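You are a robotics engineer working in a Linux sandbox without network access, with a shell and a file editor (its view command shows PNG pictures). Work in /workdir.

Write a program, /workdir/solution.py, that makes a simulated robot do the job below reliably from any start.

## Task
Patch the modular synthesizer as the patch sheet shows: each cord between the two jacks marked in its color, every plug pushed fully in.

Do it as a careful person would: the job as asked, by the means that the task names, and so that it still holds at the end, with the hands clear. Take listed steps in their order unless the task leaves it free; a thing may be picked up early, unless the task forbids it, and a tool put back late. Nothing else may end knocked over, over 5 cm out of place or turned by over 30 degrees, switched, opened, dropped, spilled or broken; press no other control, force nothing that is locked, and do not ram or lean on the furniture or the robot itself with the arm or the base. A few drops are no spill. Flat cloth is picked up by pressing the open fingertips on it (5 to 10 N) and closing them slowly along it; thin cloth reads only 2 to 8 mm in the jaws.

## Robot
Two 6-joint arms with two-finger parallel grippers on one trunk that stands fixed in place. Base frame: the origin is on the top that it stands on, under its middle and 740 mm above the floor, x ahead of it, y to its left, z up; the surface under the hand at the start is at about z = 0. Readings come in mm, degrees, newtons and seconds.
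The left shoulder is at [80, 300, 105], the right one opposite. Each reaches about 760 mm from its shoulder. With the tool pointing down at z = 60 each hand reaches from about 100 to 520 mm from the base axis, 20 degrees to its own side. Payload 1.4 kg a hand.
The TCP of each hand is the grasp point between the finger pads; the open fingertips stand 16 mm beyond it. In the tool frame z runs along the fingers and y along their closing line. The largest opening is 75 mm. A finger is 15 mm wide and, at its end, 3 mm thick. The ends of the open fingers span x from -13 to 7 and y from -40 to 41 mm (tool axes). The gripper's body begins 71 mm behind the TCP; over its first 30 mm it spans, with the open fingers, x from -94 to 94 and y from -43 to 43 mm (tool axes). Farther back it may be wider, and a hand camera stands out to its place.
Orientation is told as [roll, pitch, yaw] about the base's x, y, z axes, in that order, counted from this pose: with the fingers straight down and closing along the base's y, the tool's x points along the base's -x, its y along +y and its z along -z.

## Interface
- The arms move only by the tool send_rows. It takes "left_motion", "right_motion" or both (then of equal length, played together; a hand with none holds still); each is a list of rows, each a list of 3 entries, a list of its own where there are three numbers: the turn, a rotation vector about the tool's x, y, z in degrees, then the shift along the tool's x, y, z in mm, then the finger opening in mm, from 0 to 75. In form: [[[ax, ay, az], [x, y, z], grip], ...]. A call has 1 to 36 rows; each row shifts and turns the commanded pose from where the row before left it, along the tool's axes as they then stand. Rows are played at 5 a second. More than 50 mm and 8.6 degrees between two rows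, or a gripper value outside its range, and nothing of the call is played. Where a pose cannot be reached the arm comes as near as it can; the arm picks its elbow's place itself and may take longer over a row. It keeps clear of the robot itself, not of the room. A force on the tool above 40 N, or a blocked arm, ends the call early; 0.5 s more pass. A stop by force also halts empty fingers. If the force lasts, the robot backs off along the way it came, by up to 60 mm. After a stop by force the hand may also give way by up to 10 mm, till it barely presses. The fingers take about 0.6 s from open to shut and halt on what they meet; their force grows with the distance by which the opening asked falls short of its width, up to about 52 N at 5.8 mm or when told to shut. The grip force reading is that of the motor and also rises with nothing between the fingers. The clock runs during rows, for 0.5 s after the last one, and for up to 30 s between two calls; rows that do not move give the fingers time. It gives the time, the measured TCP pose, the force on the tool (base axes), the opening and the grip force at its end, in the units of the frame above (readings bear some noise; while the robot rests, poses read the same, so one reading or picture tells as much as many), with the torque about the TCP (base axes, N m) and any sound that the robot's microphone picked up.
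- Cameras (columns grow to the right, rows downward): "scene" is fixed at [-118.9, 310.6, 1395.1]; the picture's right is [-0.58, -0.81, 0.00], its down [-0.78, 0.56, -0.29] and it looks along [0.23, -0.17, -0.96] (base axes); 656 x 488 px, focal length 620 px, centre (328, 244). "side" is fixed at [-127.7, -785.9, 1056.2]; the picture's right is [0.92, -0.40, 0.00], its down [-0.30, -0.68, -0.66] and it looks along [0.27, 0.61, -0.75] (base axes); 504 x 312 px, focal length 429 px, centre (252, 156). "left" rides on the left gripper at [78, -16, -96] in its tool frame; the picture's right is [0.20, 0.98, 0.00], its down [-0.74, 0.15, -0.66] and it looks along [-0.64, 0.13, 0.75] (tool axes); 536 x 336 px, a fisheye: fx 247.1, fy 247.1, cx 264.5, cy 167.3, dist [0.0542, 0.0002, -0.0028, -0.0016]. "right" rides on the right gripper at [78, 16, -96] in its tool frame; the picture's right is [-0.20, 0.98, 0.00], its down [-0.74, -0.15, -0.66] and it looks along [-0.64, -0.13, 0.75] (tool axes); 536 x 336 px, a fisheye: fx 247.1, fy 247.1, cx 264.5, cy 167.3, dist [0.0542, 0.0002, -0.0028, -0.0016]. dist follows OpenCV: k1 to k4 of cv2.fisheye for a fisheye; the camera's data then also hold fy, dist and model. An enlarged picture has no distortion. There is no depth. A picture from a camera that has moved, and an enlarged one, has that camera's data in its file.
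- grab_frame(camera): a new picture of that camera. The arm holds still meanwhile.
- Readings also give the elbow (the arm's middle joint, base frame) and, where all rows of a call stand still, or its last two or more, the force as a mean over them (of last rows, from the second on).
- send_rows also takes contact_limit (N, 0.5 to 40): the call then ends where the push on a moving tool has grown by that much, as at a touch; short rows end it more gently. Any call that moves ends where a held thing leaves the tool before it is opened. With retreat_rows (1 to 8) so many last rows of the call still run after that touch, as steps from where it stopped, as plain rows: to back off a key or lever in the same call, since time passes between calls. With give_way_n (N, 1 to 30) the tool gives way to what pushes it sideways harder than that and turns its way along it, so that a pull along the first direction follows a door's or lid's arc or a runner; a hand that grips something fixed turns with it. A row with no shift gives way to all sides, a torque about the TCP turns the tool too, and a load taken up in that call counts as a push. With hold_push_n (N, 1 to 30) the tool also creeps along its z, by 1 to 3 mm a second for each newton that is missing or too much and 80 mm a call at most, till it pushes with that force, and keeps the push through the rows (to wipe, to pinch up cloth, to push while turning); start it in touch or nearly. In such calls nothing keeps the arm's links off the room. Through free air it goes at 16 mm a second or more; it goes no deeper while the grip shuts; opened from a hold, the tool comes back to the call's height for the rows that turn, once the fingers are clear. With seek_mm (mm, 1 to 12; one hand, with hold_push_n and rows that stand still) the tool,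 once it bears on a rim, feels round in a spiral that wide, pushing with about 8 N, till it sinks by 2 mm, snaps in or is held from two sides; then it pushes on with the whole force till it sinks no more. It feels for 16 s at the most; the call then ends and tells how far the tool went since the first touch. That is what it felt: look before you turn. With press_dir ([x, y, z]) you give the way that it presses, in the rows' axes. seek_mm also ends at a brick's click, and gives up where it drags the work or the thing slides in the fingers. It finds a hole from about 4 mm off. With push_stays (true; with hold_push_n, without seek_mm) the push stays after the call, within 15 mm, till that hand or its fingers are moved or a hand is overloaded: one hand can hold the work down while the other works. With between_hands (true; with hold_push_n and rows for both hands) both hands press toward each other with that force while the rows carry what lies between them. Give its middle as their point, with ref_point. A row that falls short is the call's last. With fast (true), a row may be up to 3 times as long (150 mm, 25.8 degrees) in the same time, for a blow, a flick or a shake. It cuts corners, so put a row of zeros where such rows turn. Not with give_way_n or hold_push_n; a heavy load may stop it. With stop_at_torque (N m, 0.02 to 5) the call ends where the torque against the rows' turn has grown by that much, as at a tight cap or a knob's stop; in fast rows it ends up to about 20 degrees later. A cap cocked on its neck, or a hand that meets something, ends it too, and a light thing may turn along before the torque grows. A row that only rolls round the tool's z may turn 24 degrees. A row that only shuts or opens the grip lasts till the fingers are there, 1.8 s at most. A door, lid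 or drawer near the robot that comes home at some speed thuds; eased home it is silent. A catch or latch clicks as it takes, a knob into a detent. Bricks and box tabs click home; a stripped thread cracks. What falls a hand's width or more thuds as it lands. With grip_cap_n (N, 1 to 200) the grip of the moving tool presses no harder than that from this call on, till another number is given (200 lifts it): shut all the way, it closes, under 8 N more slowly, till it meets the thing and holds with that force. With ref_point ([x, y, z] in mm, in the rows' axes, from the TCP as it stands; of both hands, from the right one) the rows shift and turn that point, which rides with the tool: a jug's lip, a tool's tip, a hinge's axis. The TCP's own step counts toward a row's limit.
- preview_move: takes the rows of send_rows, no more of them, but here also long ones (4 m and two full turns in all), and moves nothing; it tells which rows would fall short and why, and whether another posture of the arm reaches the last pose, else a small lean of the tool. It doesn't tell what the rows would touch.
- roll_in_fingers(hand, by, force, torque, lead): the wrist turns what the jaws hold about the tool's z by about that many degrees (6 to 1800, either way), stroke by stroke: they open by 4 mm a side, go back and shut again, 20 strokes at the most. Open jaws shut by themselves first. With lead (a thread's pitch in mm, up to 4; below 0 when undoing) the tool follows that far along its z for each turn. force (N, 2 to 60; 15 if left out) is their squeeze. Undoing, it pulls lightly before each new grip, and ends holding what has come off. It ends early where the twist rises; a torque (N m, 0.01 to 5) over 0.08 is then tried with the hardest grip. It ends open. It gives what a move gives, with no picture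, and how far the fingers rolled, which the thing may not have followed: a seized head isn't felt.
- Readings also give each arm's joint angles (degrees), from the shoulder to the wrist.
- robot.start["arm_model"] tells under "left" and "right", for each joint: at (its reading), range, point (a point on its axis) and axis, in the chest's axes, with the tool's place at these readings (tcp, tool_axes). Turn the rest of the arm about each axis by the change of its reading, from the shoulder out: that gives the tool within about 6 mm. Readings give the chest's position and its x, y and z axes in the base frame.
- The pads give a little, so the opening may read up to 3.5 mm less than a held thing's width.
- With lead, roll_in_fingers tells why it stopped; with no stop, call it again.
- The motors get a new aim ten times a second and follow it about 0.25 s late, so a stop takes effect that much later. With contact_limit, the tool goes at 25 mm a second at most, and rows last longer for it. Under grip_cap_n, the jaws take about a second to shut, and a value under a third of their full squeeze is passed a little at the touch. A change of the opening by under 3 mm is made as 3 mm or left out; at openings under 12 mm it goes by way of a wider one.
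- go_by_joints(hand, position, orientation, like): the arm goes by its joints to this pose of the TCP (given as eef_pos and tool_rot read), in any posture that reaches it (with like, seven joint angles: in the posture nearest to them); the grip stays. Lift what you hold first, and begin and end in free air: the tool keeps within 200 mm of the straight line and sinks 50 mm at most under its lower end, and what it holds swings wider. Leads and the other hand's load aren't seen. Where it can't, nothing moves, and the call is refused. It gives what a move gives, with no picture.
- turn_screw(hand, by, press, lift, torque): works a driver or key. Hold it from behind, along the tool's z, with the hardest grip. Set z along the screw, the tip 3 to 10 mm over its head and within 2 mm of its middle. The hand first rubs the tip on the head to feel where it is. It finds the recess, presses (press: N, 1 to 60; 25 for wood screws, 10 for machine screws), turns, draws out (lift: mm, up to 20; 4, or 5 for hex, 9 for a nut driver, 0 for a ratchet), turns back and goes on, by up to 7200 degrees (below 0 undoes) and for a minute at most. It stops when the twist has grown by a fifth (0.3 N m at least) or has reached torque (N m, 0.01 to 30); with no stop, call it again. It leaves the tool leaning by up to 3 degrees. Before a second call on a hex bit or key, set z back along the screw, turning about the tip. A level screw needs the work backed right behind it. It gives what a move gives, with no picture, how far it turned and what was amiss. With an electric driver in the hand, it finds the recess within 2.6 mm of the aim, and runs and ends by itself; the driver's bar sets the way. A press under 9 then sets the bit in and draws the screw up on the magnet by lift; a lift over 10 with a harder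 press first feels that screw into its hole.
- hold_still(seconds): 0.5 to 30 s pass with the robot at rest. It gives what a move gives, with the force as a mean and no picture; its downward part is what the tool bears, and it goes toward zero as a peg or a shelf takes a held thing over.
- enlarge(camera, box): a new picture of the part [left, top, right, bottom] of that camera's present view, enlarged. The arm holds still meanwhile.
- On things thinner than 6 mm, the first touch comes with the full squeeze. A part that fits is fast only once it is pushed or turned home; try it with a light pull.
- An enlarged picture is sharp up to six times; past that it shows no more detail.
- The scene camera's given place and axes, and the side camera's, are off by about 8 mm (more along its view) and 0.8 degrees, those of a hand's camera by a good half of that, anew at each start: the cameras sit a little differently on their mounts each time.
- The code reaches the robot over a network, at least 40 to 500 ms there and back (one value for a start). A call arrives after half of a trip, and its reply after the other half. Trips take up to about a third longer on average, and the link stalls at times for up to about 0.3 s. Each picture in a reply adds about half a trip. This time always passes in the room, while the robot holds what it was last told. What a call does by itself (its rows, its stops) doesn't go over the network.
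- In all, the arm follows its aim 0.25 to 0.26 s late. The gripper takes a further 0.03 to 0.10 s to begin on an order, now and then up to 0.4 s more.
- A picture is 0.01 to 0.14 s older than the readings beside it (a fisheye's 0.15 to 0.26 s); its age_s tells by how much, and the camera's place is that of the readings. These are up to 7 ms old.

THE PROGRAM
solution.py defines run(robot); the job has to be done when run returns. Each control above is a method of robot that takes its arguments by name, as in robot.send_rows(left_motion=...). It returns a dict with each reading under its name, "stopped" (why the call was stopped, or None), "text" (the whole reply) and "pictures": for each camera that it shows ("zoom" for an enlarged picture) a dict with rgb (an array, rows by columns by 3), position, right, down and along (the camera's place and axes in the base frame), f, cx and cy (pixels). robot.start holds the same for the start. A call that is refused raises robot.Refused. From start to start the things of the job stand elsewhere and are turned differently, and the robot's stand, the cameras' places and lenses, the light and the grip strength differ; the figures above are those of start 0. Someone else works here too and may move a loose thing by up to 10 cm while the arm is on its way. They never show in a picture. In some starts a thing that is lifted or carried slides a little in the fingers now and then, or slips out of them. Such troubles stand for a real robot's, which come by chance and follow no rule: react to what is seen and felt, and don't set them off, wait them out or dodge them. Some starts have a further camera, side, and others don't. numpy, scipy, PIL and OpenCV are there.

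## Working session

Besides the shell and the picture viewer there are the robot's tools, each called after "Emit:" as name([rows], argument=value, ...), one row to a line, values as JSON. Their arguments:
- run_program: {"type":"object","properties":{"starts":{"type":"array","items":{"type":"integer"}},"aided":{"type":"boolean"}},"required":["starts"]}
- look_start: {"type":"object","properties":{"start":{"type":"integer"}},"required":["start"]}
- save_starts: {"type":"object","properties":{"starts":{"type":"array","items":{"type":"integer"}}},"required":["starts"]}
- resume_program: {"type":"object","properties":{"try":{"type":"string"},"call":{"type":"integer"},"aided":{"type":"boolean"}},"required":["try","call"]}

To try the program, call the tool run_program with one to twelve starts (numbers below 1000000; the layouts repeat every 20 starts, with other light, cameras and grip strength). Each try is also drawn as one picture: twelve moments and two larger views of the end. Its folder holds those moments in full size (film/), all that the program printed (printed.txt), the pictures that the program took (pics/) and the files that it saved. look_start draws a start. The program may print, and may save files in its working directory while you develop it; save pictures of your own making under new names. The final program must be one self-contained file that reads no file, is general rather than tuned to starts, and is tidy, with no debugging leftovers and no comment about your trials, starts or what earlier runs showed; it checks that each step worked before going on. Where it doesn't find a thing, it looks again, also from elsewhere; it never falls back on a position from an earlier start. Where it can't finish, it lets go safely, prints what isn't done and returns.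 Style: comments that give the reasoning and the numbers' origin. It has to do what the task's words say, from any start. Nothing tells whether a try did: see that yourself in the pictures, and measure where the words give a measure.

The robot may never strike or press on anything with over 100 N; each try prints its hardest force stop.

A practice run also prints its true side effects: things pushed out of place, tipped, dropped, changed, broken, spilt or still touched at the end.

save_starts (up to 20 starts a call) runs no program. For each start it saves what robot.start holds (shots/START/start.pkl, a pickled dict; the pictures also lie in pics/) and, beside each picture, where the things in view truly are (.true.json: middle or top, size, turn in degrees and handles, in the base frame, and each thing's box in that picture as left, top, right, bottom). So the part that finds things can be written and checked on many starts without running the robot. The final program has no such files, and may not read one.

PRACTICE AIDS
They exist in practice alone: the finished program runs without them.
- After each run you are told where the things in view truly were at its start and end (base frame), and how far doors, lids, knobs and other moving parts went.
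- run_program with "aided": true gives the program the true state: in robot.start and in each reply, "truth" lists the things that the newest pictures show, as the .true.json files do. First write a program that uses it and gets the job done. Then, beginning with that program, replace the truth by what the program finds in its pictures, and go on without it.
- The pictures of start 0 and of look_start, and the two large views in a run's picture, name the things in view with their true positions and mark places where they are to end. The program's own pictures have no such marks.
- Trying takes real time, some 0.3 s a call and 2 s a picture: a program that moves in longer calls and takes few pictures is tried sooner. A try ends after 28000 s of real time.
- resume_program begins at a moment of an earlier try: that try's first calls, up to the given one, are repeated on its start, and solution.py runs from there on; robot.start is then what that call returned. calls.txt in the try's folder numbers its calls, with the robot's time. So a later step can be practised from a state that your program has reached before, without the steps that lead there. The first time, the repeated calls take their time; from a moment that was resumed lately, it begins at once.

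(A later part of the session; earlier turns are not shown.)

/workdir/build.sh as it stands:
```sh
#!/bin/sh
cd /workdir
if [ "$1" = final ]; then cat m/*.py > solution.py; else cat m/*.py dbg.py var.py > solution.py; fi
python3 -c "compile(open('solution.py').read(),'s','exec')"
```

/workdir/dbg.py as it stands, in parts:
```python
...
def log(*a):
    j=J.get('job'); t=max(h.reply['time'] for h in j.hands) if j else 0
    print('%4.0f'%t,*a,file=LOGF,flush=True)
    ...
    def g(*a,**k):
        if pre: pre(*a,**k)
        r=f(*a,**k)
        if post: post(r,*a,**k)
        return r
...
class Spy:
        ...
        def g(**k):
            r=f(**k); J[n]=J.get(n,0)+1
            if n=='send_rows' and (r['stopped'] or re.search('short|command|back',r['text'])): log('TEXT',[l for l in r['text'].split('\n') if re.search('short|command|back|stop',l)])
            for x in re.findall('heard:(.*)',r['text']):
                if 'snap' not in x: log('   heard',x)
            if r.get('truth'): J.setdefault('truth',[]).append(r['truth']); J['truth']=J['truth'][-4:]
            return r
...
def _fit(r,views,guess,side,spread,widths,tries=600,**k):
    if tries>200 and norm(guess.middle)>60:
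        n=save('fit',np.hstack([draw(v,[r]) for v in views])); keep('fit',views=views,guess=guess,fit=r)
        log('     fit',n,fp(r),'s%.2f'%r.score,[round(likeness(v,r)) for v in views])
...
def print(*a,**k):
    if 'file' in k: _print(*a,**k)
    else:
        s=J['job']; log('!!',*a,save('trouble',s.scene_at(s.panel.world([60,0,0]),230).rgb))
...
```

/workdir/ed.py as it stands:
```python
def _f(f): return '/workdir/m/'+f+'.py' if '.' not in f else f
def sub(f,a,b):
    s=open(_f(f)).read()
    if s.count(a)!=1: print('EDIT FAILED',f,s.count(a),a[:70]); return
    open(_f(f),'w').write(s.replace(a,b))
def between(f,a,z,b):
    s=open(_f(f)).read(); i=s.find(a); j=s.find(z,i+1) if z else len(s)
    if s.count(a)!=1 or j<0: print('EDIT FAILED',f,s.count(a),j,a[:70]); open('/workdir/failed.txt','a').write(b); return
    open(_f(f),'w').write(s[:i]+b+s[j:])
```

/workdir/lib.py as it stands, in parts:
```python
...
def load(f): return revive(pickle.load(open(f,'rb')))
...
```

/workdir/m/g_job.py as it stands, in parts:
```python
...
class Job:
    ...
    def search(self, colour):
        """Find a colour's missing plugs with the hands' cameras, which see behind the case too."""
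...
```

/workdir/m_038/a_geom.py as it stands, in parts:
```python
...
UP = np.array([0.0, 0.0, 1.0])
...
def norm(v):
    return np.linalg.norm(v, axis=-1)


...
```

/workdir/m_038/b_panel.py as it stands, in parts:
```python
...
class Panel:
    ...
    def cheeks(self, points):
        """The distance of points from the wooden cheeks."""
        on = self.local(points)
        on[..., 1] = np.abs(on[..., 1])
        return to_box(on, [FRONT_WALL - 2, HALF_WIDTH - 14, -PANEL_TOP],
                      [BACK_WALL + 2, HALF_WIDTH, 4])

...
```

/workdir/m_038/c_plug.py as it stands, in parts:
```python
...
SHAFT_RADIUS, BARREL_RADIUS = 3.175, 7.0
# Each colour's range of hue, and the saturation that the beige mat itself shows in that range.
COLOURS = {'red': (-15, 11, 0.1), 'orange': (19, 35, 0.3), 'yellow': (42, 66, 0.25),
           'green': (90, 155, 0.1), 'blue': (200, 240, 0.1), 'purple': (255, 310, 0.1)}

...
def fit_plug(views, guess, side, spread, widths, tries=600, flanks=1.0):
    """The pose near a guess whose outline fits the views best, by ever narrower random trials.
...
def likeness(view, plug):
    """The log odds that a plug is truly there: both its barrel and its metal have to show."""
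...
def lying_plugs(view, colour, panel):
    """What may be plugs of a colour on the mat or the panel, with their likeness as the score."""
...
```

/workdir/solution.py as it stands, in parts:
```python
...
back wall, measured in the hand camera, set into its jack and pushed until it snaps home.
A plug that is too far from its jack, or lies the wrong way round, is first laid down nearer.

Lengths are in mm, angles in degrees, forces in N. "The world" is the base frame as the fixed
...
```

View /workdir/v/a.png

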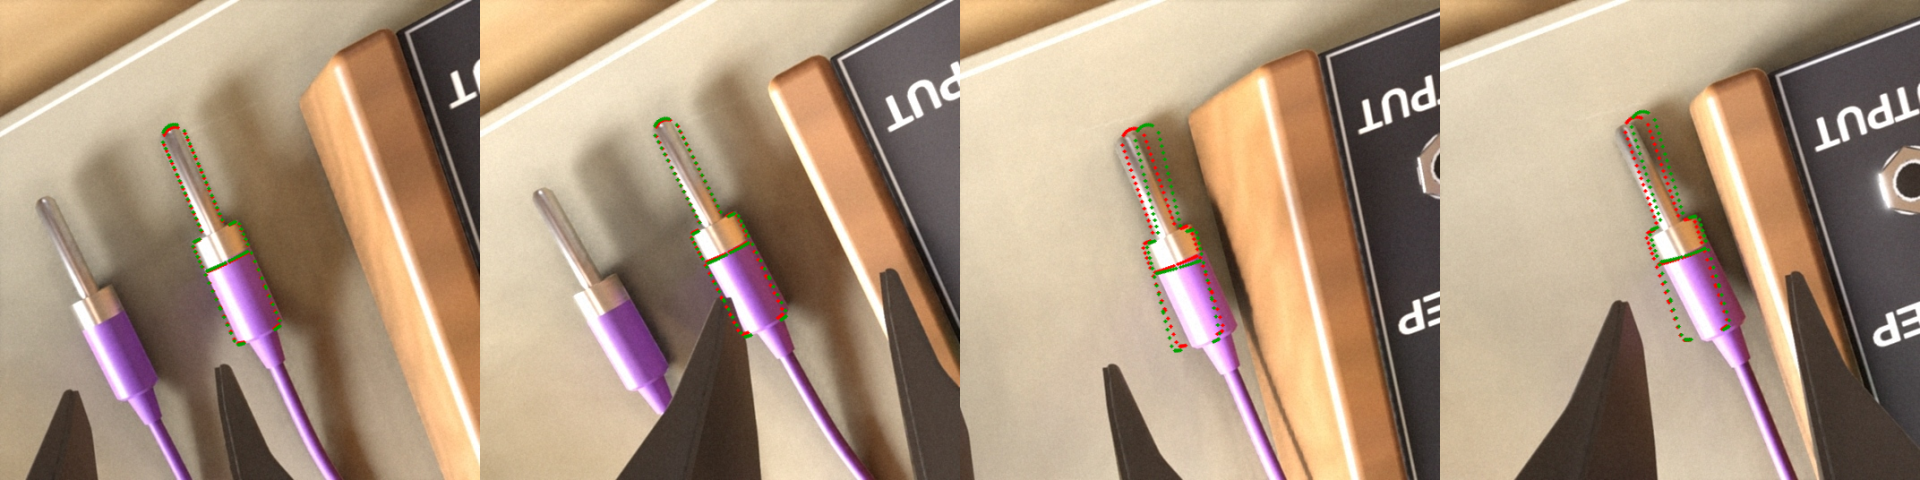

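```bash
cd /workdir && nproc && cat > t2.py <<'EOF'
from lib import *
import multiprocessing as mp
def job(f):
    cv2.setNumThreads(1)
    d=load(f)
    if d['guess'].colour not in ('purple','red') or len(d['views'])!=2: return None
    out=[]
    for hi in (310,322,332):
        COLOURS['purple']=(255,hi,0.1)
        vs=d['views']; g=d['guess']
        for v in vs: v.maps={}; v.blurred={}
        p=fit_plug(vs,g,np.cross(UP,g.way),[6,6,8,10,15],(4,2.5,1.5,0.8))
        out.append((p.score,max(likeness(v,p) for v in vs),p.middle[2]))
    return f,g.colour,out
fs=sorted(glob.glob('runs/0[34][08]_start*/k*_fit.pkl'))
with mp.Pool(4) as P: R=[r for r in P.map(job,fs) if r]
for c in ('purple','red'):
    A=np.array([r[2] for r in R if r[1]==c]); print(c,len(A)); print(np.round(A.mean(0),3).tolist(), np.round(np.percentile(A[:,:,1],[0,5,20],0),1).tolist())
for f,c,o in R:
    if abs(o[0][1]-o[2][1])>2.5: print(f[5:30],c,np.round(o,2).tolist())
EOF
time python3 t2.py
```

```text
2
purple 52
[[0.305, 7.627, 17.952], [0.308, 7.964, 18.155], [0.311, 8.187, 18.226]] [[-21.5, -21.5, -21.5], [-1.5, 2.9, 3.0], [5.8, 6.4, 6.4]]
red 48
[[0.377, 11.642, 17.45], [0.377, 11.634, 17.45], [0.377, 11.621, 17.45]] [[8.7, 8.7, 8.7], [9.3, 9.3, 9.3], [10.3, 10.3, 10.2]]
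038_start817/k130_fit.pkl purple [[0.26, 6.13, 13.53], [0.3, 8.62, 17.4], [0.32, 9.88, 17.52]]
040_start919/k120_fit.pkl purple [[0.19, -6.59, 22.97], [0.25, 4.3, 19.92], [0.31, 6.14, 20.13]]
040_start919/k166_fit.pkl purple [[0.17, -10.71, 22.57], [0.2, -6.09, 26.25], [0.25, 2.82, 23.29]]
real	3m20.252s
user	6m0.961s
sys	0m1.569s
```

```bash
cd /workdir && cat m/d_sheet.py && cat > t3.py <<'EOF'
from lib import *
import multiprocessing as mp
def job(f):
    cv2.setNumThreads(1)
    d=load(f); out=[]
    vs=d['views']
    for hi in (310,332):
        COLOURS['purple']=(255,hi,0.1)
        for v in vs: v.maps={}; v.blurred={}
        ps=[p for v in vs for p in lying_plugs(v,'purple',d['panel'])]
        kept=[]
        for p in sorted(ps,key=lambda p:-p.score):
            if all(norm(p.middle-o.middle)>12 for o in kept): kept.append(p)
        out.append([round(float(p.score)) for p in kept[:4]])
    return f,out
fs=[]
for r in sorted(glob.glob('runs/040_start*')):
    s=sorted(glob.glob(r+'/k*_survey.pkl')); fs+=[s[0],s[-2]]
fs+=sorted(glob.glob('runs/040_start919/k*_survey.pkl'))[-6:-2]
with mp.Pool(2) as P:
    for f,o in P.imap(job,fs): print(f[9:22],o)
EOF
time python3 t3.py
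```

```text
# ------------------------------------------------------------------------------------ the sheet
# It leans back by 30 degrees behind the mat and draws the sixteen jacks as the panel has them:
# a coloured disc where a plug belongs, else a small dark dot. Places as measured on it, from the
# middle of the front row's drawing, with their heights over the table.

SHEET_DOTS = np.array([[25.0 * row, 168.0 - 48 * column, 103.0 + 43 * row]
                       for row in (0, 1) for column in range(8)])


def read_sheet(view, panel):
    """{colour: [jack, jack]} and where the sheet stands, or None if this view doesn't tell."""
    per_mm = view.f / norm(panel.world([370, 0, 60]) - view.p)
    image = view.rgb.astype(np.float32)
    paper = cv2.morphologyEx(image, cv2.MORPH_CLOSE, np.ones((int(24 * per_mm) | 1,) * 2))
    ink = (1 - (image / (paper + 1)).min(2)) * (paper.min(2) > 0.6 * paper.max(2))
    spots = cv2.GaussianBlur(ink, (0, 0), 2.5 * per_mm) - cv2.GaussianBlur(ink, (0, 0), 9 * per_mm)

    def search(xs, ys, yaws):
        shifts = np.array([[x, y, -PANEL_TOP] for x in xs for y in ys])
        best = -np.inf, None, None
        for yaw in yaws:
            dots = panel.world(shifts[:, None] + SHEET_DOTS @ turn(yaw * UP).T)
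            # Every dot has to be there, so a strong one doesn't make up for a missing one.
            score = np.tanh(view.sample(spots, dots) / 0.2).mean(1)
            if score.max() > best[0]:
                best = score.max(), (*shifts[score.argmax(), :2], yaw), dots[score.argmax()]
        return best

    _, (x, y, yaw), _ = search(np.arange(280, 500, 4), np.arange(-260, 260, 4), range(-30, 31, 2))
    near = np.arange(-4, 4.1, 1)
    score, _, dots = search(x + near, y + near, yaw + near / 3)
    if score < 0.6 or not view.sees(dots, 3).all():
        return None
    # Within 4 mm of a dot's middle a disc is all colour, while a line drawn across is not.
    on_sheet = np.array([unit(dots[0] - dots[1]), unit(dots[8] - dots[0])])
    patches = dots[:, None] + np.mgrid[-4:5, -4:5].reshape(2, -1).T @ on_sheet
    tints = np.array([np.median(view.sample(tint_of(view, colour), patches), 1)
                      for colour in COLOURS])
    patch = {}
    for jack in np.flatnonzero(tints.max(0) > 0.1):
        patch.setdefault(list(COLOURS)[tints[:, jack].argmax()], []).append(int(jack))
    unused = np.delete(view.sample(image.max(2) / (paper.max(2) + 1), patches).min(1),
                       sum(patch.values(), []))
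    if not patch or any(len(jacks) != 2 for jacks in patch.values()) or (unused > 0.6).any():
        return None
    return patch, dots


start900/k001 [[7, 7, -9, -13], [7, 7, -8, -11]]
start900/k101 [[7, 5, -5, -5], [7, 6, -4, -5]]
start901/k001 [[8, 8, -9, -11], [8, 8, -10, -11]]
start901/k101 [[9, 5, -7, -14], [9, 5, -7, -14]]
start905/k001 [[7, 7, -8, -12], [7, 7, -10, -13]]
start905/k100 [[6, 5, -5, -6], [6, 5, -6, -7]]
start907/k001 [[4, 3, -12], [4, 4, -10, -12]]
start907/k117 [[4, 4, -10, -13], [4, 4, -10, -13]]
start908/k001 [[6, 6, -12], [7, 6, -11, -12]]
start908/k108 [[7, 0, -5, -9], [7, -2, -6, -9]]
start910/k001 [[7, 7, -8], [7, 7, -10]]
start910/k106 [[7, 3, -8, -11], [8, 3, -5, -5]]
start912/k001 [[6, 6, -11, -12], [6, 6, -7, -9]]
start912/k118 [[7, 2, -4, -7], [7, 3, -5, -5]]
start914/k001 [[8, 7, -8, -11], [7, 7, -8, -9]]
start914/k101 [[8, 5, -7, -7], [8, 5, -7, -7]]
start915/k001 [[9, 8, -14, -18], [9, 8, -12, -15]]
start915/k137 [[9, -1, -5, -8], [9, 0, -5, -9]]
start916/k001 [[8, 7, -11], [7, 7, -10]]
start916/k120 [[8, 2, -5, -10], [8, 2, -4, -6]]
start918/k001 [[7, 6, -14, -17], [7, 6, -16, -17]]
start918/k108 [[8, 2, -2, -2], [8, 2, -3, -4]]
start919/k001 [[6, 0, -11], [6, 4, -8, -8]]
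start919/k212 [[8, -3, -6, -14], [8, -4, -6, -12]]
start919/k124 [[5, 2, -12, -16], [6, 4, -11, -13]]
start919/k148 [[-2, -5, -6, -11], [-3, -4, -9, -9]]
start919/k170 [[-2, -4, -6, -8], [-2, -7, -8, -9]]
start919/k191 [[-3, -6, -10, -13], [-2, -6, -8]]
real	0m57.691s
user	1m44.785s
sys	0m1.229s
```

```bash
cd /workdir && cat > e1.py <<'EOF'
from ed import *
sub('c_plug', """# Each colour's range of hue, and the saturation that the beige mat itself shows in that range.
""", """# Each colour's range of hue, and the saturation that the beige mat itself shows in that range.
# Purple's range is wide because it turns reddish in the light off the case's wooden cheeks.
""")
sub('c_plug', "(255, 310, 0.1)", "(255, 332, 0.1)")
EOF
python3 e1.py; grep -H ' fit ' runs/0[34][08]_start*/log.txt | python3 -c "
import sys,re,collections
L=collections.defaultdict(list)
for l in sys.stdin:
    m=re.search(r'runs/(\S+)/log.txt: *\d+ +fit (\d+) (\w)\[.* s(\S+) \[(.*)\]',l)
    v=[int(x) for x in m[5].split(',')]
    L[m[3],len(v)].append((max(v),m[1][4:],m[2]))
for k in sorted(L):
    a=sorted(L[k]); print(k,len(a),'median',a[len(a)//2][0],a[:5])
"
```

```text
('b', 1) 58 median 12 [(3, 'start905', '86'), (9, 'start802', '94'), (10, 'start803', '84'), (10, 'start809', '106'), (10, 'start809', '113')]
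('b', 2) 58 median 12 [(4, 'start818', '107'), (6, 'start907', '102'), (6, 'start910', '77'), (7, 'start916', '73'), (9, 'start919', '88')]
('g', 1) 52 median 10 [(6, 'start802', '50'), (8, 'start806', '60'), (8, 'start900', '40'), (9, 'start802', '43'), (9, 'start803', '45')]
('g', 2) 52 median 11 [(7, 'start905', '37'), (8, 'start818', '42'), (9, 'start802', '42'), (9, 'start804', '40'), (9, 'start806', '40')]
('o', 1) 47 median 10 [(0, 'start916', '65'), (4, 'start811', '71'), (6, 'start817', '96'), (6, 'start919', '77'), (8, 'start804', '74')]
('o', 2) 47 median 10 [(3, 'start817', '93'), (5, 'start802', '69'), (6, 'start919', '76'), (7, 'start916', '64'), (8, 'start811', '70')]
('p', 1) 48 median 10 [(5, 'start804', '111'), (7, 'start804', '106'), (8, 'start809', '121'), (8, 'start817', '131'), (8, 'start818', '122')]
('p', 2) 52 median 9 [(-22, 'start919', '187'), (-11, 'start919', '166'), (-6, 'start919', '120'), (3, 'start809', '120'), (3, 'start912', '110')]
('r', 1) 47 median 12 [(9, 'start811', '10'), (10, 'start809', '10'), (10, 'start809', '14'), (10, 'start809', '3'), (10, 'start810', '13')]
('r', 2) 48 median 12 [(9, 'start809', '9'), (9, 'start818', '2'), (9, 'start910', '2'), (10, 'start810', '2'), (10, 'start811', '2')]
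('y', 1) 47 median 12 [(6, 'start915', '39'), (9, 'start818', '30'), (10, 'start803', '30'), (11, 'start802', '27'), (11, 'start802', '35')]
('y', 2) 47 median 13 [(7, 'start806', '24'), (9, 'start804', '24'), (9, 'start809', '34'), (9, 'start905', '21'), (9, 'start912', '21')]
```

```bash
cd /workdir && sed -n 60,200p m/a_geom.py; cat m/b_panel.py; ./build.sh final; grep -n -i 'debug\|truth\|open(\|pickle\|start [0-9]\|runs\?\b\|trial' solution.py
```

```text
def azimuth_of(v):
    return np.degrees(np.arctan2(v[1], v[0]))


def wrapped(angle):
    return (angle + 180) % 360 - 180


def to_segment(points, a, b):
    """Distance of points from the segment a-b."""
    t = np.clip((points - a) @ (b - a) / ((b - a) @ (b - a) + 1e-9), 0, 1)
    return norm(points - a - t[..., None] * (b - a))


def to_box(points, low, high):
    """Distance of points from a box, negative inside."""
    d = np.maximum(np.subtract(low, points), points - high)
    return norm(np.maximum(d, 0)) + np.minimum(d.max(-1), 0)


def grid(x0, x1, y0, y1, z, per_mm):
    """Points of a level rectangle, laid out like a picture from above: x up, y to the left."""
    x, y = np.meshgrid(x1 - np.arange((x1 - x0) * per_mm) / per_mm,
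                       y1 - np.arange((y1 - y0) * per_mm) / per_mm, indexing='ij')
    return np.stack([x, y, np.full_like(x, z)], -1)


def fine_peak(score, row, column):
    """(column, row) of a peak to a fraction of a pixel, by a parabola through its neighbours."""
    def shift(left, middle, right):
        return 0.5 * (left - right) / min(left - 2 * middle + right, -1e-9)
    return np.array([column + shift(*score[row, column - 1:column + 2]),
                     row + shift(*score[row - 1:row + 2, column])])


class View:
    """A picture with the camera that took it; the columns of R are right, down and along."""

    def __init__(self, picture):
        self.rgb = picture['rgb']
        self.p = np.array(picture['position'], float)
        axes = np.stack([picture['right'], picture['down'], picture['along']], 1)
        self.R = Rotation.from_matrix(axes).as_matrix()
        self.f = picture['f']
        self.centre = np.array([picture['cx'], picture['cy']])
        self.fisheye = np.array(picture['dist']) if picture.get('model') == 'fisheye' else None
        self.size = np.array(self.rgb.shape[1::-1])
        self.maps, self.blurred = {}, {}  # what has been worked out from the picture
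        self.marks = 0  # of the panel, by which the camera's place was found

    def placed(self, p, R):
        view = copy.copy(self)
        view.p, view.R = p, R
        return view

    def moved(self, change):
        """The same picture with the camera shifted by change[:3] and turned by change[3:]."""
        return self.placed(self.p + change[:3], turn(change[3:6]) @ self.R)

    def _bent(self, angle):
        return angle * np.polyval(np.r_[self.fisheye[::-1], 1], angle * angle)

    def pixel(self, points):
        d = (np.asarray(points, float) - self.p) @ self.R
        if self.fisheye is None:
            return self.centre + self.f * d[..., :2] / np.maximum(d[..., 2:], 1e-3)
        r = norm(d[..., :2]) + 1e-9
        angle = np.minimum(np.arctan2(r, d[..., 2]), 1.6)
        return self.centre + self.f * d[..., :2] * (self._bent(angle) / r)[..., None]

    def ray(self, pixels):
        m = (np.asarray(pixels, float) - self.centre) / self.f
        if self.fisheye is None:
            return np.concatenate([m, np.ones_like(m[..., :1])], -1) @ self.R.T
        r, table = norm(m)[..., None] + 1e-9, np.linspace(0, 1.6, 400)
        angle = np.interp(r, self._bent(table), table)
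        return np.concatenate([m * np.sin(angle) / r, np.cos(angle)], -1) @ self.R.T

    def at_height(self, pixels, z):
        d = self.ray(pixels)
        return self.p + d * ((z - self.p[2]) / np.minimum(d[..., 2], -1e-3))[..., None]

    def sees(self, points, margin=0):
        uv = self.pixel(points)
        return ((uv > margin) & (uv < self.size - 1 - margin)).all(-1)

    def sample(self, image, points):
        """What an image of this view holds where the points (rows by columns by 3) appear."""
        uv = self.pixel(points).astype(np.float32)
        return cv2.remap(image, uv[..., 0], uv[..., 1], cv2.INTER_LINEAR)

    def box_round(self, point, radius, square):
        """A box for enlarge that shows so many mm to each side of the point, if it can."""
        half = np.full(2, self.f * radius / norm(point - self.p))
        if not square:
            half[0] *= self.size[0] / self.size[1]
        half = half * min(1, (self.size / 2 / half).min())
        middle = np.clip(self.pixel(point), half, self.size - half)
        return [int(v) for v in np.r_[middle - half, middle + half]]

    @property
    def whiteness(self):
        """The weakest colour channel: print and metal are bright in it, coloured cords dark."""
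        return self.rgb.min(2).astype(np.float32)


# ------------------------------------------------------------------------------ the synthesizer
# Measured in pictures. The panel's frame has its origin on the panel in the middle of the front
# row of jacks, x toward the back and y to the left.

MAT_TOP, PANEL_TOP = 9.0, 61.0
JACKS = np.array([[46.0 * row, 154.0 - 44 * column, 0.5] for row in (0, 1) for column in range(8)])
KNOBS = np.array([[102.0, 154.0 - 44 * column, 0] for column in range(8)])
KNOB_RADIUS, KNOB_HEIGHT = 11.0, 17.0
FRONT_WALL, BACK_WALL, HALF_WIDTH = -31.0, 139.0, 191.0  # the width with the wooden cheeks
MAT_FRONT, MAT_BACK, MAT_HALF_WIDTH = -75.0, 260.0, 455.0


def jack_name(jack):
    return f"{('front', 'back')[jack // 8]} jack {jack % 8 + 1}"


def rough_panel(view):
    """Origin and yaw of the dark panel amid its light mat, to a centimetre or two."""
    per_mm, best = 0.25, (-np.inf, None, None)
    shape = grid(FRONT_WALL - 36, BACK_WALL + 28, -220, 220, 0, per_mm)
    inside = to_box(shape, [FRONT_WALL - 6, -184, -1], [BACK_WALL, 184, 1]) < 0
    weights = (~inside / (~inside).sum() - inside / inside.sum()).astype(np.float32)
    ground = np.log(cv2.medianBlur(view.rgb.max(2), 11) + 10.0).astype(np.float32)  # without print
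    for yaw in range(-40, 41, 4):
        points = grid(40, 720, -700, 700, PANEL_TOP, per_mm) @ turn(yaw * UP).T
        image = np.where(view.sees(points), view.sample(ground, points), np.median(ground))
        _, top, _, (column, row) = cv2.minMaxLoc(cv2.matchTemplate(image, weights, cv2.TM_CCORR))
        if top > best[0]:
            best = top, points[row, column] - turn(yaw * UP) @ shape[0, 0], yaw
    return best[1:]


def nut_map(view, points, per_mm):
    """How much each of these points looks like the middle of a jack's bright nut."""
    n = int(9 * per_mm)
    r = np.hypot(*np.mgrid[-n:n + 1, -n:n + 1]) / per_mm
    ring = cv2.GaussianBlur(((r > 3.5) & (r < 6.6)).astype(np.float32), (0, 0), 0.8)
    image = cv2.copyMakeBorder(view.sample(view.whiteness, points), n, n, n, n,
                               cv2.BORDER_REPLICATE)
    return cv2.matchTemplate(image, ring, cv2.TM_CCOEFF_NORMED) * view.sees(points, 15)


class Panel:
    """Where the panel is, how it looks, and from that where any camera is that sees it."""

    PER_MM = 3.0
    # Patches with print in them: both halves of each jack's label, and each knob's label.
    MARKS = np.array([[x, y + side, 0] for x in (-15.5, 30.5) for y in JACKS[:8, 1]
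                      for side in (-8, 8)] + [[83, y, 0] for y in JACKS[:8, 1]])

    def __init__(self, views, origin, yaw):
        """From enlarged views of the fixed camera and a rough pose."""
        self.o, self.R = origin, turn(yaw * UP)
        nuts = self._nuts(views)

        def misfit(x):
            jacks = JACKS @ turn(x[8] * UP).T + [x[6], x[7], 0]
            errors = [views[k].moved(x).pixel(self.world(jacks[j])) - uv for k, j, uv in nuts]
            # The camera's own errors are about 8 mm and 0.8 degrees, mostly along its view.
            return np.r_[np.ravel(errors) / 0.3, x[:6] / [5, 5, 10, 0.5, 0.5, 0.5]]

        fit = least_squares(misfit, np.zeros(9), loss='soft_l1')
        if len({j for _, j, _ in nuts}) < 13 or np.median(np.abs(fit.fun)) > 3:
            raise Trouble('the jacks were not found')
        self.o, self.R = self.world([fit.x[6], fit.x[7], 0]), self.R @ turn(fit.x[8] * UP)
        self.camera_error = fit.x[:6]
        points = self.world(grid(-40, 145, -185, 185, 0, self.PER_MM))
        views = [view.moved(self.camera_error) for view in views]
        weights = [cv2.distanceTransform(view.sees(points, 2).astype(np.uint8), cv2.DIST_L2, 3)
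                   .clip(1e-6, 60) for view in views]
        self.texture = np.average([view.sample(view.whiteness, points) for view in views],
                                  0, weights).astype(np.float32)

    def _nuts(self, views):
        """(view, jack, pixel) for each nut seen, numbered by the grid that fits most of them."""
        points = grid(-70, 120, -230, 230, JACKS[0, 2], 2)
        seen = []
        for k, view in enumerate(views):
            score = nut_map(view, self.world(points), 2)
            peaks = (score == cv2.dilate(score, np.ones((31, 31)))) & (score > 0.5)
            for row, column in np.argwhere(peaks[1:-1, 1:-1]) + 1:
                seen.append((k, points[0, 0] - np.r_[fine_peak(score, row, column)[::-1], 0] / 2))
        if len(seen) < 13:
            raise Trouble('the jacks were not found')
        places = np.array([place for _, place in seen])
        grids = (place + (JACKS - jack) @ turn(yaw * UP).T for place in places for jack in JACKS
                 if norm(place - jack) < 65 for yaw in np.arange(-6, 7, 1.5))
        best = min(grids, key=lambda g: norm(places[:, None] - g).min(0).clip(0, 6).sum())
        return [(k, norm(best - place).argmin(), views[k].pixel(self.world(place)))
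                for k, place in seen if norm(best - place).min() < 6]

    def world(self, points):
        return np.asarray(points, float) @ self.R.T + self.o

    def local(self, points):
        return (np.asarray(points, float) - self.o) @ self.R

    def beside(self, points):
        """How far points lie outside the case's outline as seen from above."""
        return to_box(self.local(points)[..., :2], [FRONT_WALL, -HALF_WIDTH],
                      [BACK_WALL, HALF_WIDTH])

    def off_mat(self, points):
        return to_box(self.local(points)[..., :2], [MAT_FRONT, -MAT_HALF_WIDTH],
                      [MAT_BACK, MAT_HALF_WIDTH])

    def cheeks(self, points):
        """The distance of points from the wooden cheeks."""
        on = self.local(points)
        on[..., 1] = np.abs(on[..., 1])
        return to_box(on, [FRONT_WALL - 2, HALF_WIDTH - 14, -PANEL_TOP],
                      [BACK_WALL + 2, HALF_WIDTH, 4])

    def distance(self, points):
        """Of points from the case, its cheeks and its knobs."""
        on = self.local(points)
        case = to_box(on, [FRONT_WALL, -HALF_WIDTH, -PANEL_TOP], [BACK_WALL, HALF_WIDTH, 1])
        knobs = np.maximum(norm(on[..., None, :2] - KNOBS[:, :2]).min(-1) - KNOB_RADIUS,
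                           on[..., 2] - KNOB_HEIGHT)
        return np.min([case, self.cheeks(points), knobs], 0)

    def _drawn(self, view):
        """The panel as this camera should see it."""
        width, height = view.size
        pixels = np.stack(np.meshgrid(np.arange(2 * width), np.arange(2 * height)), -1) / 2 - 0.25
        on = self.local(view.at_height(pixels, self.o[2])).astype(np.float32)
        image = cv2.remap(self.texture, (185 - on[..., 1]) * self.PER_MM,
                          (145 - on[..., 0]) * self.PER_MM, cv2.INTER_LINEAR)
        image = cv2.resize(image, (int(width), int(height)), interpolation=cv2.INTER_AREA)
        return cv2.GaussianBlur(image, (0, 0), 0.6)

    def _matches(self, view, reach):
        """Marks and the pixels at which they are seen, sought within reach pixels."""
        drawn, image = self._drawn(view), view.whiteness
        if reach > 8:
            drawn, image = (cv2.GaussianBlur(i, (0, 0), 1.0) for i in (drawn, image))
        half = (8, 16) if reach > 20 else (6, 11)
        corners = np.array([[a * half[0], b * half[1], 0] for a in (-1, 1) for b in (-1, 1)])
        points, pixels = [], []
        for mark in self.MARKS:
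            uv = view.pixel(self.world(mark + corners))
            if not view.sees(self.world(mark + corners), 1).all() or \
                    cv2.contourArea(cv2.convexHull(uv.astype(np.float32))) < 90:
                continue
            (u0, v0), (u1, v1) = uv.min(0).astype(int), uv.max(0).astype(int) + 2
            left, top = max(u0 - reach, 0), max(v0 - reach, 0)
            score = cv2.matchTemplate(image[top:v1 + reach, left:u1 + reach],
                                      drawn[v0:v1, u0:u1], cv2.TM_CCOEFF_NORMED)
            _, best, _, (column, row) = cv2.minMaxLoc(score)
            if best > 0.6 and 0 < row < len(score) - 1 and 0 < column < len(score[0]) - 1:
                points.append(self.world(mark))
                pixels.append(view.pixel(points[-1]) + fine_peak(score, row, column)
                              + [left - u0, top - v0])
        return np.array(points), np.array(pixels)

    def locate(self, view, coarse):
        """The view with its camera where it truly was, or None."""
        change, rng = np.zeros(6), np.random.default_rng(0)
        for reach in (70, 14, 4, 3)[0 if coarse else 1:]:
            points, pixels = self._matches(view.moved(change), reach)
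            if len(points) < 6:
                return None

            def errors(x):
                return view.moved(x).pixel(points) - pixels

            if reach > 8:
                # A wide search also finds wrong labels: keep the largest set that agrees.
                now = errors(change)
                slope = np.stack([errors(change + d) - now for d in np.eye(6)], -1)
                agreeing = []
                for _ in range(200):
                    k = rng.choice(len(points), 3, replace=False)
                    A = np.vstack([slope[k].reshape(6, 6), np.diag([.1, .1, .1, .4, .4, .4])])
                    step = np.linalg.lstsq(A, np.r_[now[k].ravel(), np.zeros(6)], rcond=None)[0]
                    agreeing.append(norm(now - slope @ step) < 2 + reach / 20)
                keep = max(agreeing, key=np.sum)
                points, pixels = points[keep], pixels[keep]
            change = least_squares(lambda x: np.r_[errors(x).ravel(), x[:3] / 30, x[3:] / 8],
                                   change, loss='soft_l1', f_scale=0.4).x
        # Marks along a single line would leave the camera free to swing round it.
        good, found = self.local(points[norm(errors(change)) < 0.6]), view.moved(change)
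        found.marks = len(good)
        return found if len(good) >= 8 and good[:, :2].std(0).min() > 12 else None

    def follow(self, view):
        """Take up the place where the fixed camera sees the panel; returns how many marks agree."""
        found = self.locate(view, False) or self.locate(view, True)
        if found is None:
            return 0
        seen = view.at_height(found.pixel(self.world(JACKS)), self.o[2] + JACKS[0, 2])
        if norm(seen - self.world(JACKS)).max() > 2:
            self.R = turn((azimuth_of(seen[0] - seen[7]) - 90) * UP)
            self.o = seen.mean(0) - self.R @ JACKS.mean(0)
        return found.marks


500:    """The pose near a guess whose outline fits the views best, by ever narrower random trials.
510:        trials = rng.multivariate_normal(mean, scatter, tries)
511:        x = trials * spread
516:        order = np.argsort(0.004 * (trials ** 2).sum(1) - scores)[:tries // 10]
517:        mean = trials[order[:tries // 30]].mean(0)
518:        scatter = 1.5 * np.cov(trials[order].T) + np.diag(np.minimum(
2226:def run(robot):
```

```bash
cd /workdir && sed -i 's/ever narrower random trials/ever narrower random samples/; s/\btrials\b/samples/g' m/c_plug.py && cat > e1.py <<'EOF'
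from ed import *
sub('a_geom', """A plug that is too far from its jack, or lies the wrong way round, is first laid down nearer.
""", """A plug that lies the wrong way round is first laid down anew. One that its cord or the hand can't
yet take to its own jack rests loosely in a spare one meanwhile.
""")
EOF
python3 e1.py; awk 'length>100{print FILENAME": "FNR}' m/*.py; sed -n '/^def fit_plug/,/^# Patches/p' m/c_plug.py; ./build.sh final; cp solution.py solution_041.py; rm -rf m_041; cp -r m m_041; python3 - <<'EOF'
import ast,builtins
src=open('/workdir/solution.py').read(); t=ast.parse(src)
defs={n.name for n in ast.walk(t) if isinstance(n,(ast.FunctionDef,ast.ClassDef))}
stores={n.id for n in ast.walk(t) if isinstance(n,ast.Name) and isinstance(n.ctx,ast.Store)}
args={a.arg for n in ast.walk(t) if isinstance(n,ast.arguments) for a in n.args+n.kwonlyargs+[x for x in (n.vararg,n.kwarg) if x]}
imps={(a.asname or a.name) for n in ast.walk(t) if isinstance(n,(ast.Import,ast.ImportFrom)) for a in n.names}
exc={n.name for n in ast.walk(t) if isinstance(n,ast.ExceptHandler)}
loads={n.id for n in ast.walk(t) if isinstance(n,ast.Name) and isinstance(n.ctx,ast.Load)}
attrs={n.attr for n in ast.walk(t) if isinstance(n,ast.Attribute)}
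print('undefined',loads-defs-stores-args-imps-exc-set(dir(builtins)))
print('unused',(defs|stores|imps)-loads-attrs)
EOF
```

```text
def fit_plug(views, guess, side, spread, widths, tries=600, flanks=1.0):
    """The pose near a guess whose outline fits the views best, by ever narrower random samples.

    spread is how far the guess may be off: in mm along the plug, toward side and across both,
    then in degrees toward side and across. widths go from coarse to fine.
    """
    side = unit(side - guess.way * (side @ guess.way))
    frame = np.array([guess.way, side, np.cross(guess.way, side)])
    rng, spread = np.random.default_rng(0), np.array(spread, float)
    mean, scatter = np.zeros(5), np.eye(5)
    for width in np.repeat(widths, 3):
        samples = rng.multivariate_normal(mean, scatter, tries)
        x = samples * spread
        middles, ways = guess.middle + x[:, :3] @ frame, heading(x[:, 3], x[:, 4]) @ frame
        # At a coarse width the shaft's reflections would mislead, so the colour leads there.
        scores = np.mean([outline_score(edge_strengths(view, guess.colour, middles, ways, width),
                                        0.4 if width > 1 else 1.0, flanks) for view in views], 0)
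        order = np.argsort(0.004 * (samples ** 2).sum(1) - scores)[:tries // 10]
        mean = samples[order[:tries // 30]].mean(0)
        scatter = 1.5 * np.cov(samples[order].T) + np.diag(np.minimum(
            0.25 * width * np.array([1, 1, 1, 2, 2]) / spread, 0.5) ** 2)
    best = order[:tries // 30]
    return Plug(guess.colour, middles[best].mean(0), unit(ways[best].mean(0)), scores[order[0]])


# Patches of a plug (from, to, offsets to the side) and what its colour counts there: the barrel,
undefined set()
unused {'run', '_', '__init__'}
```

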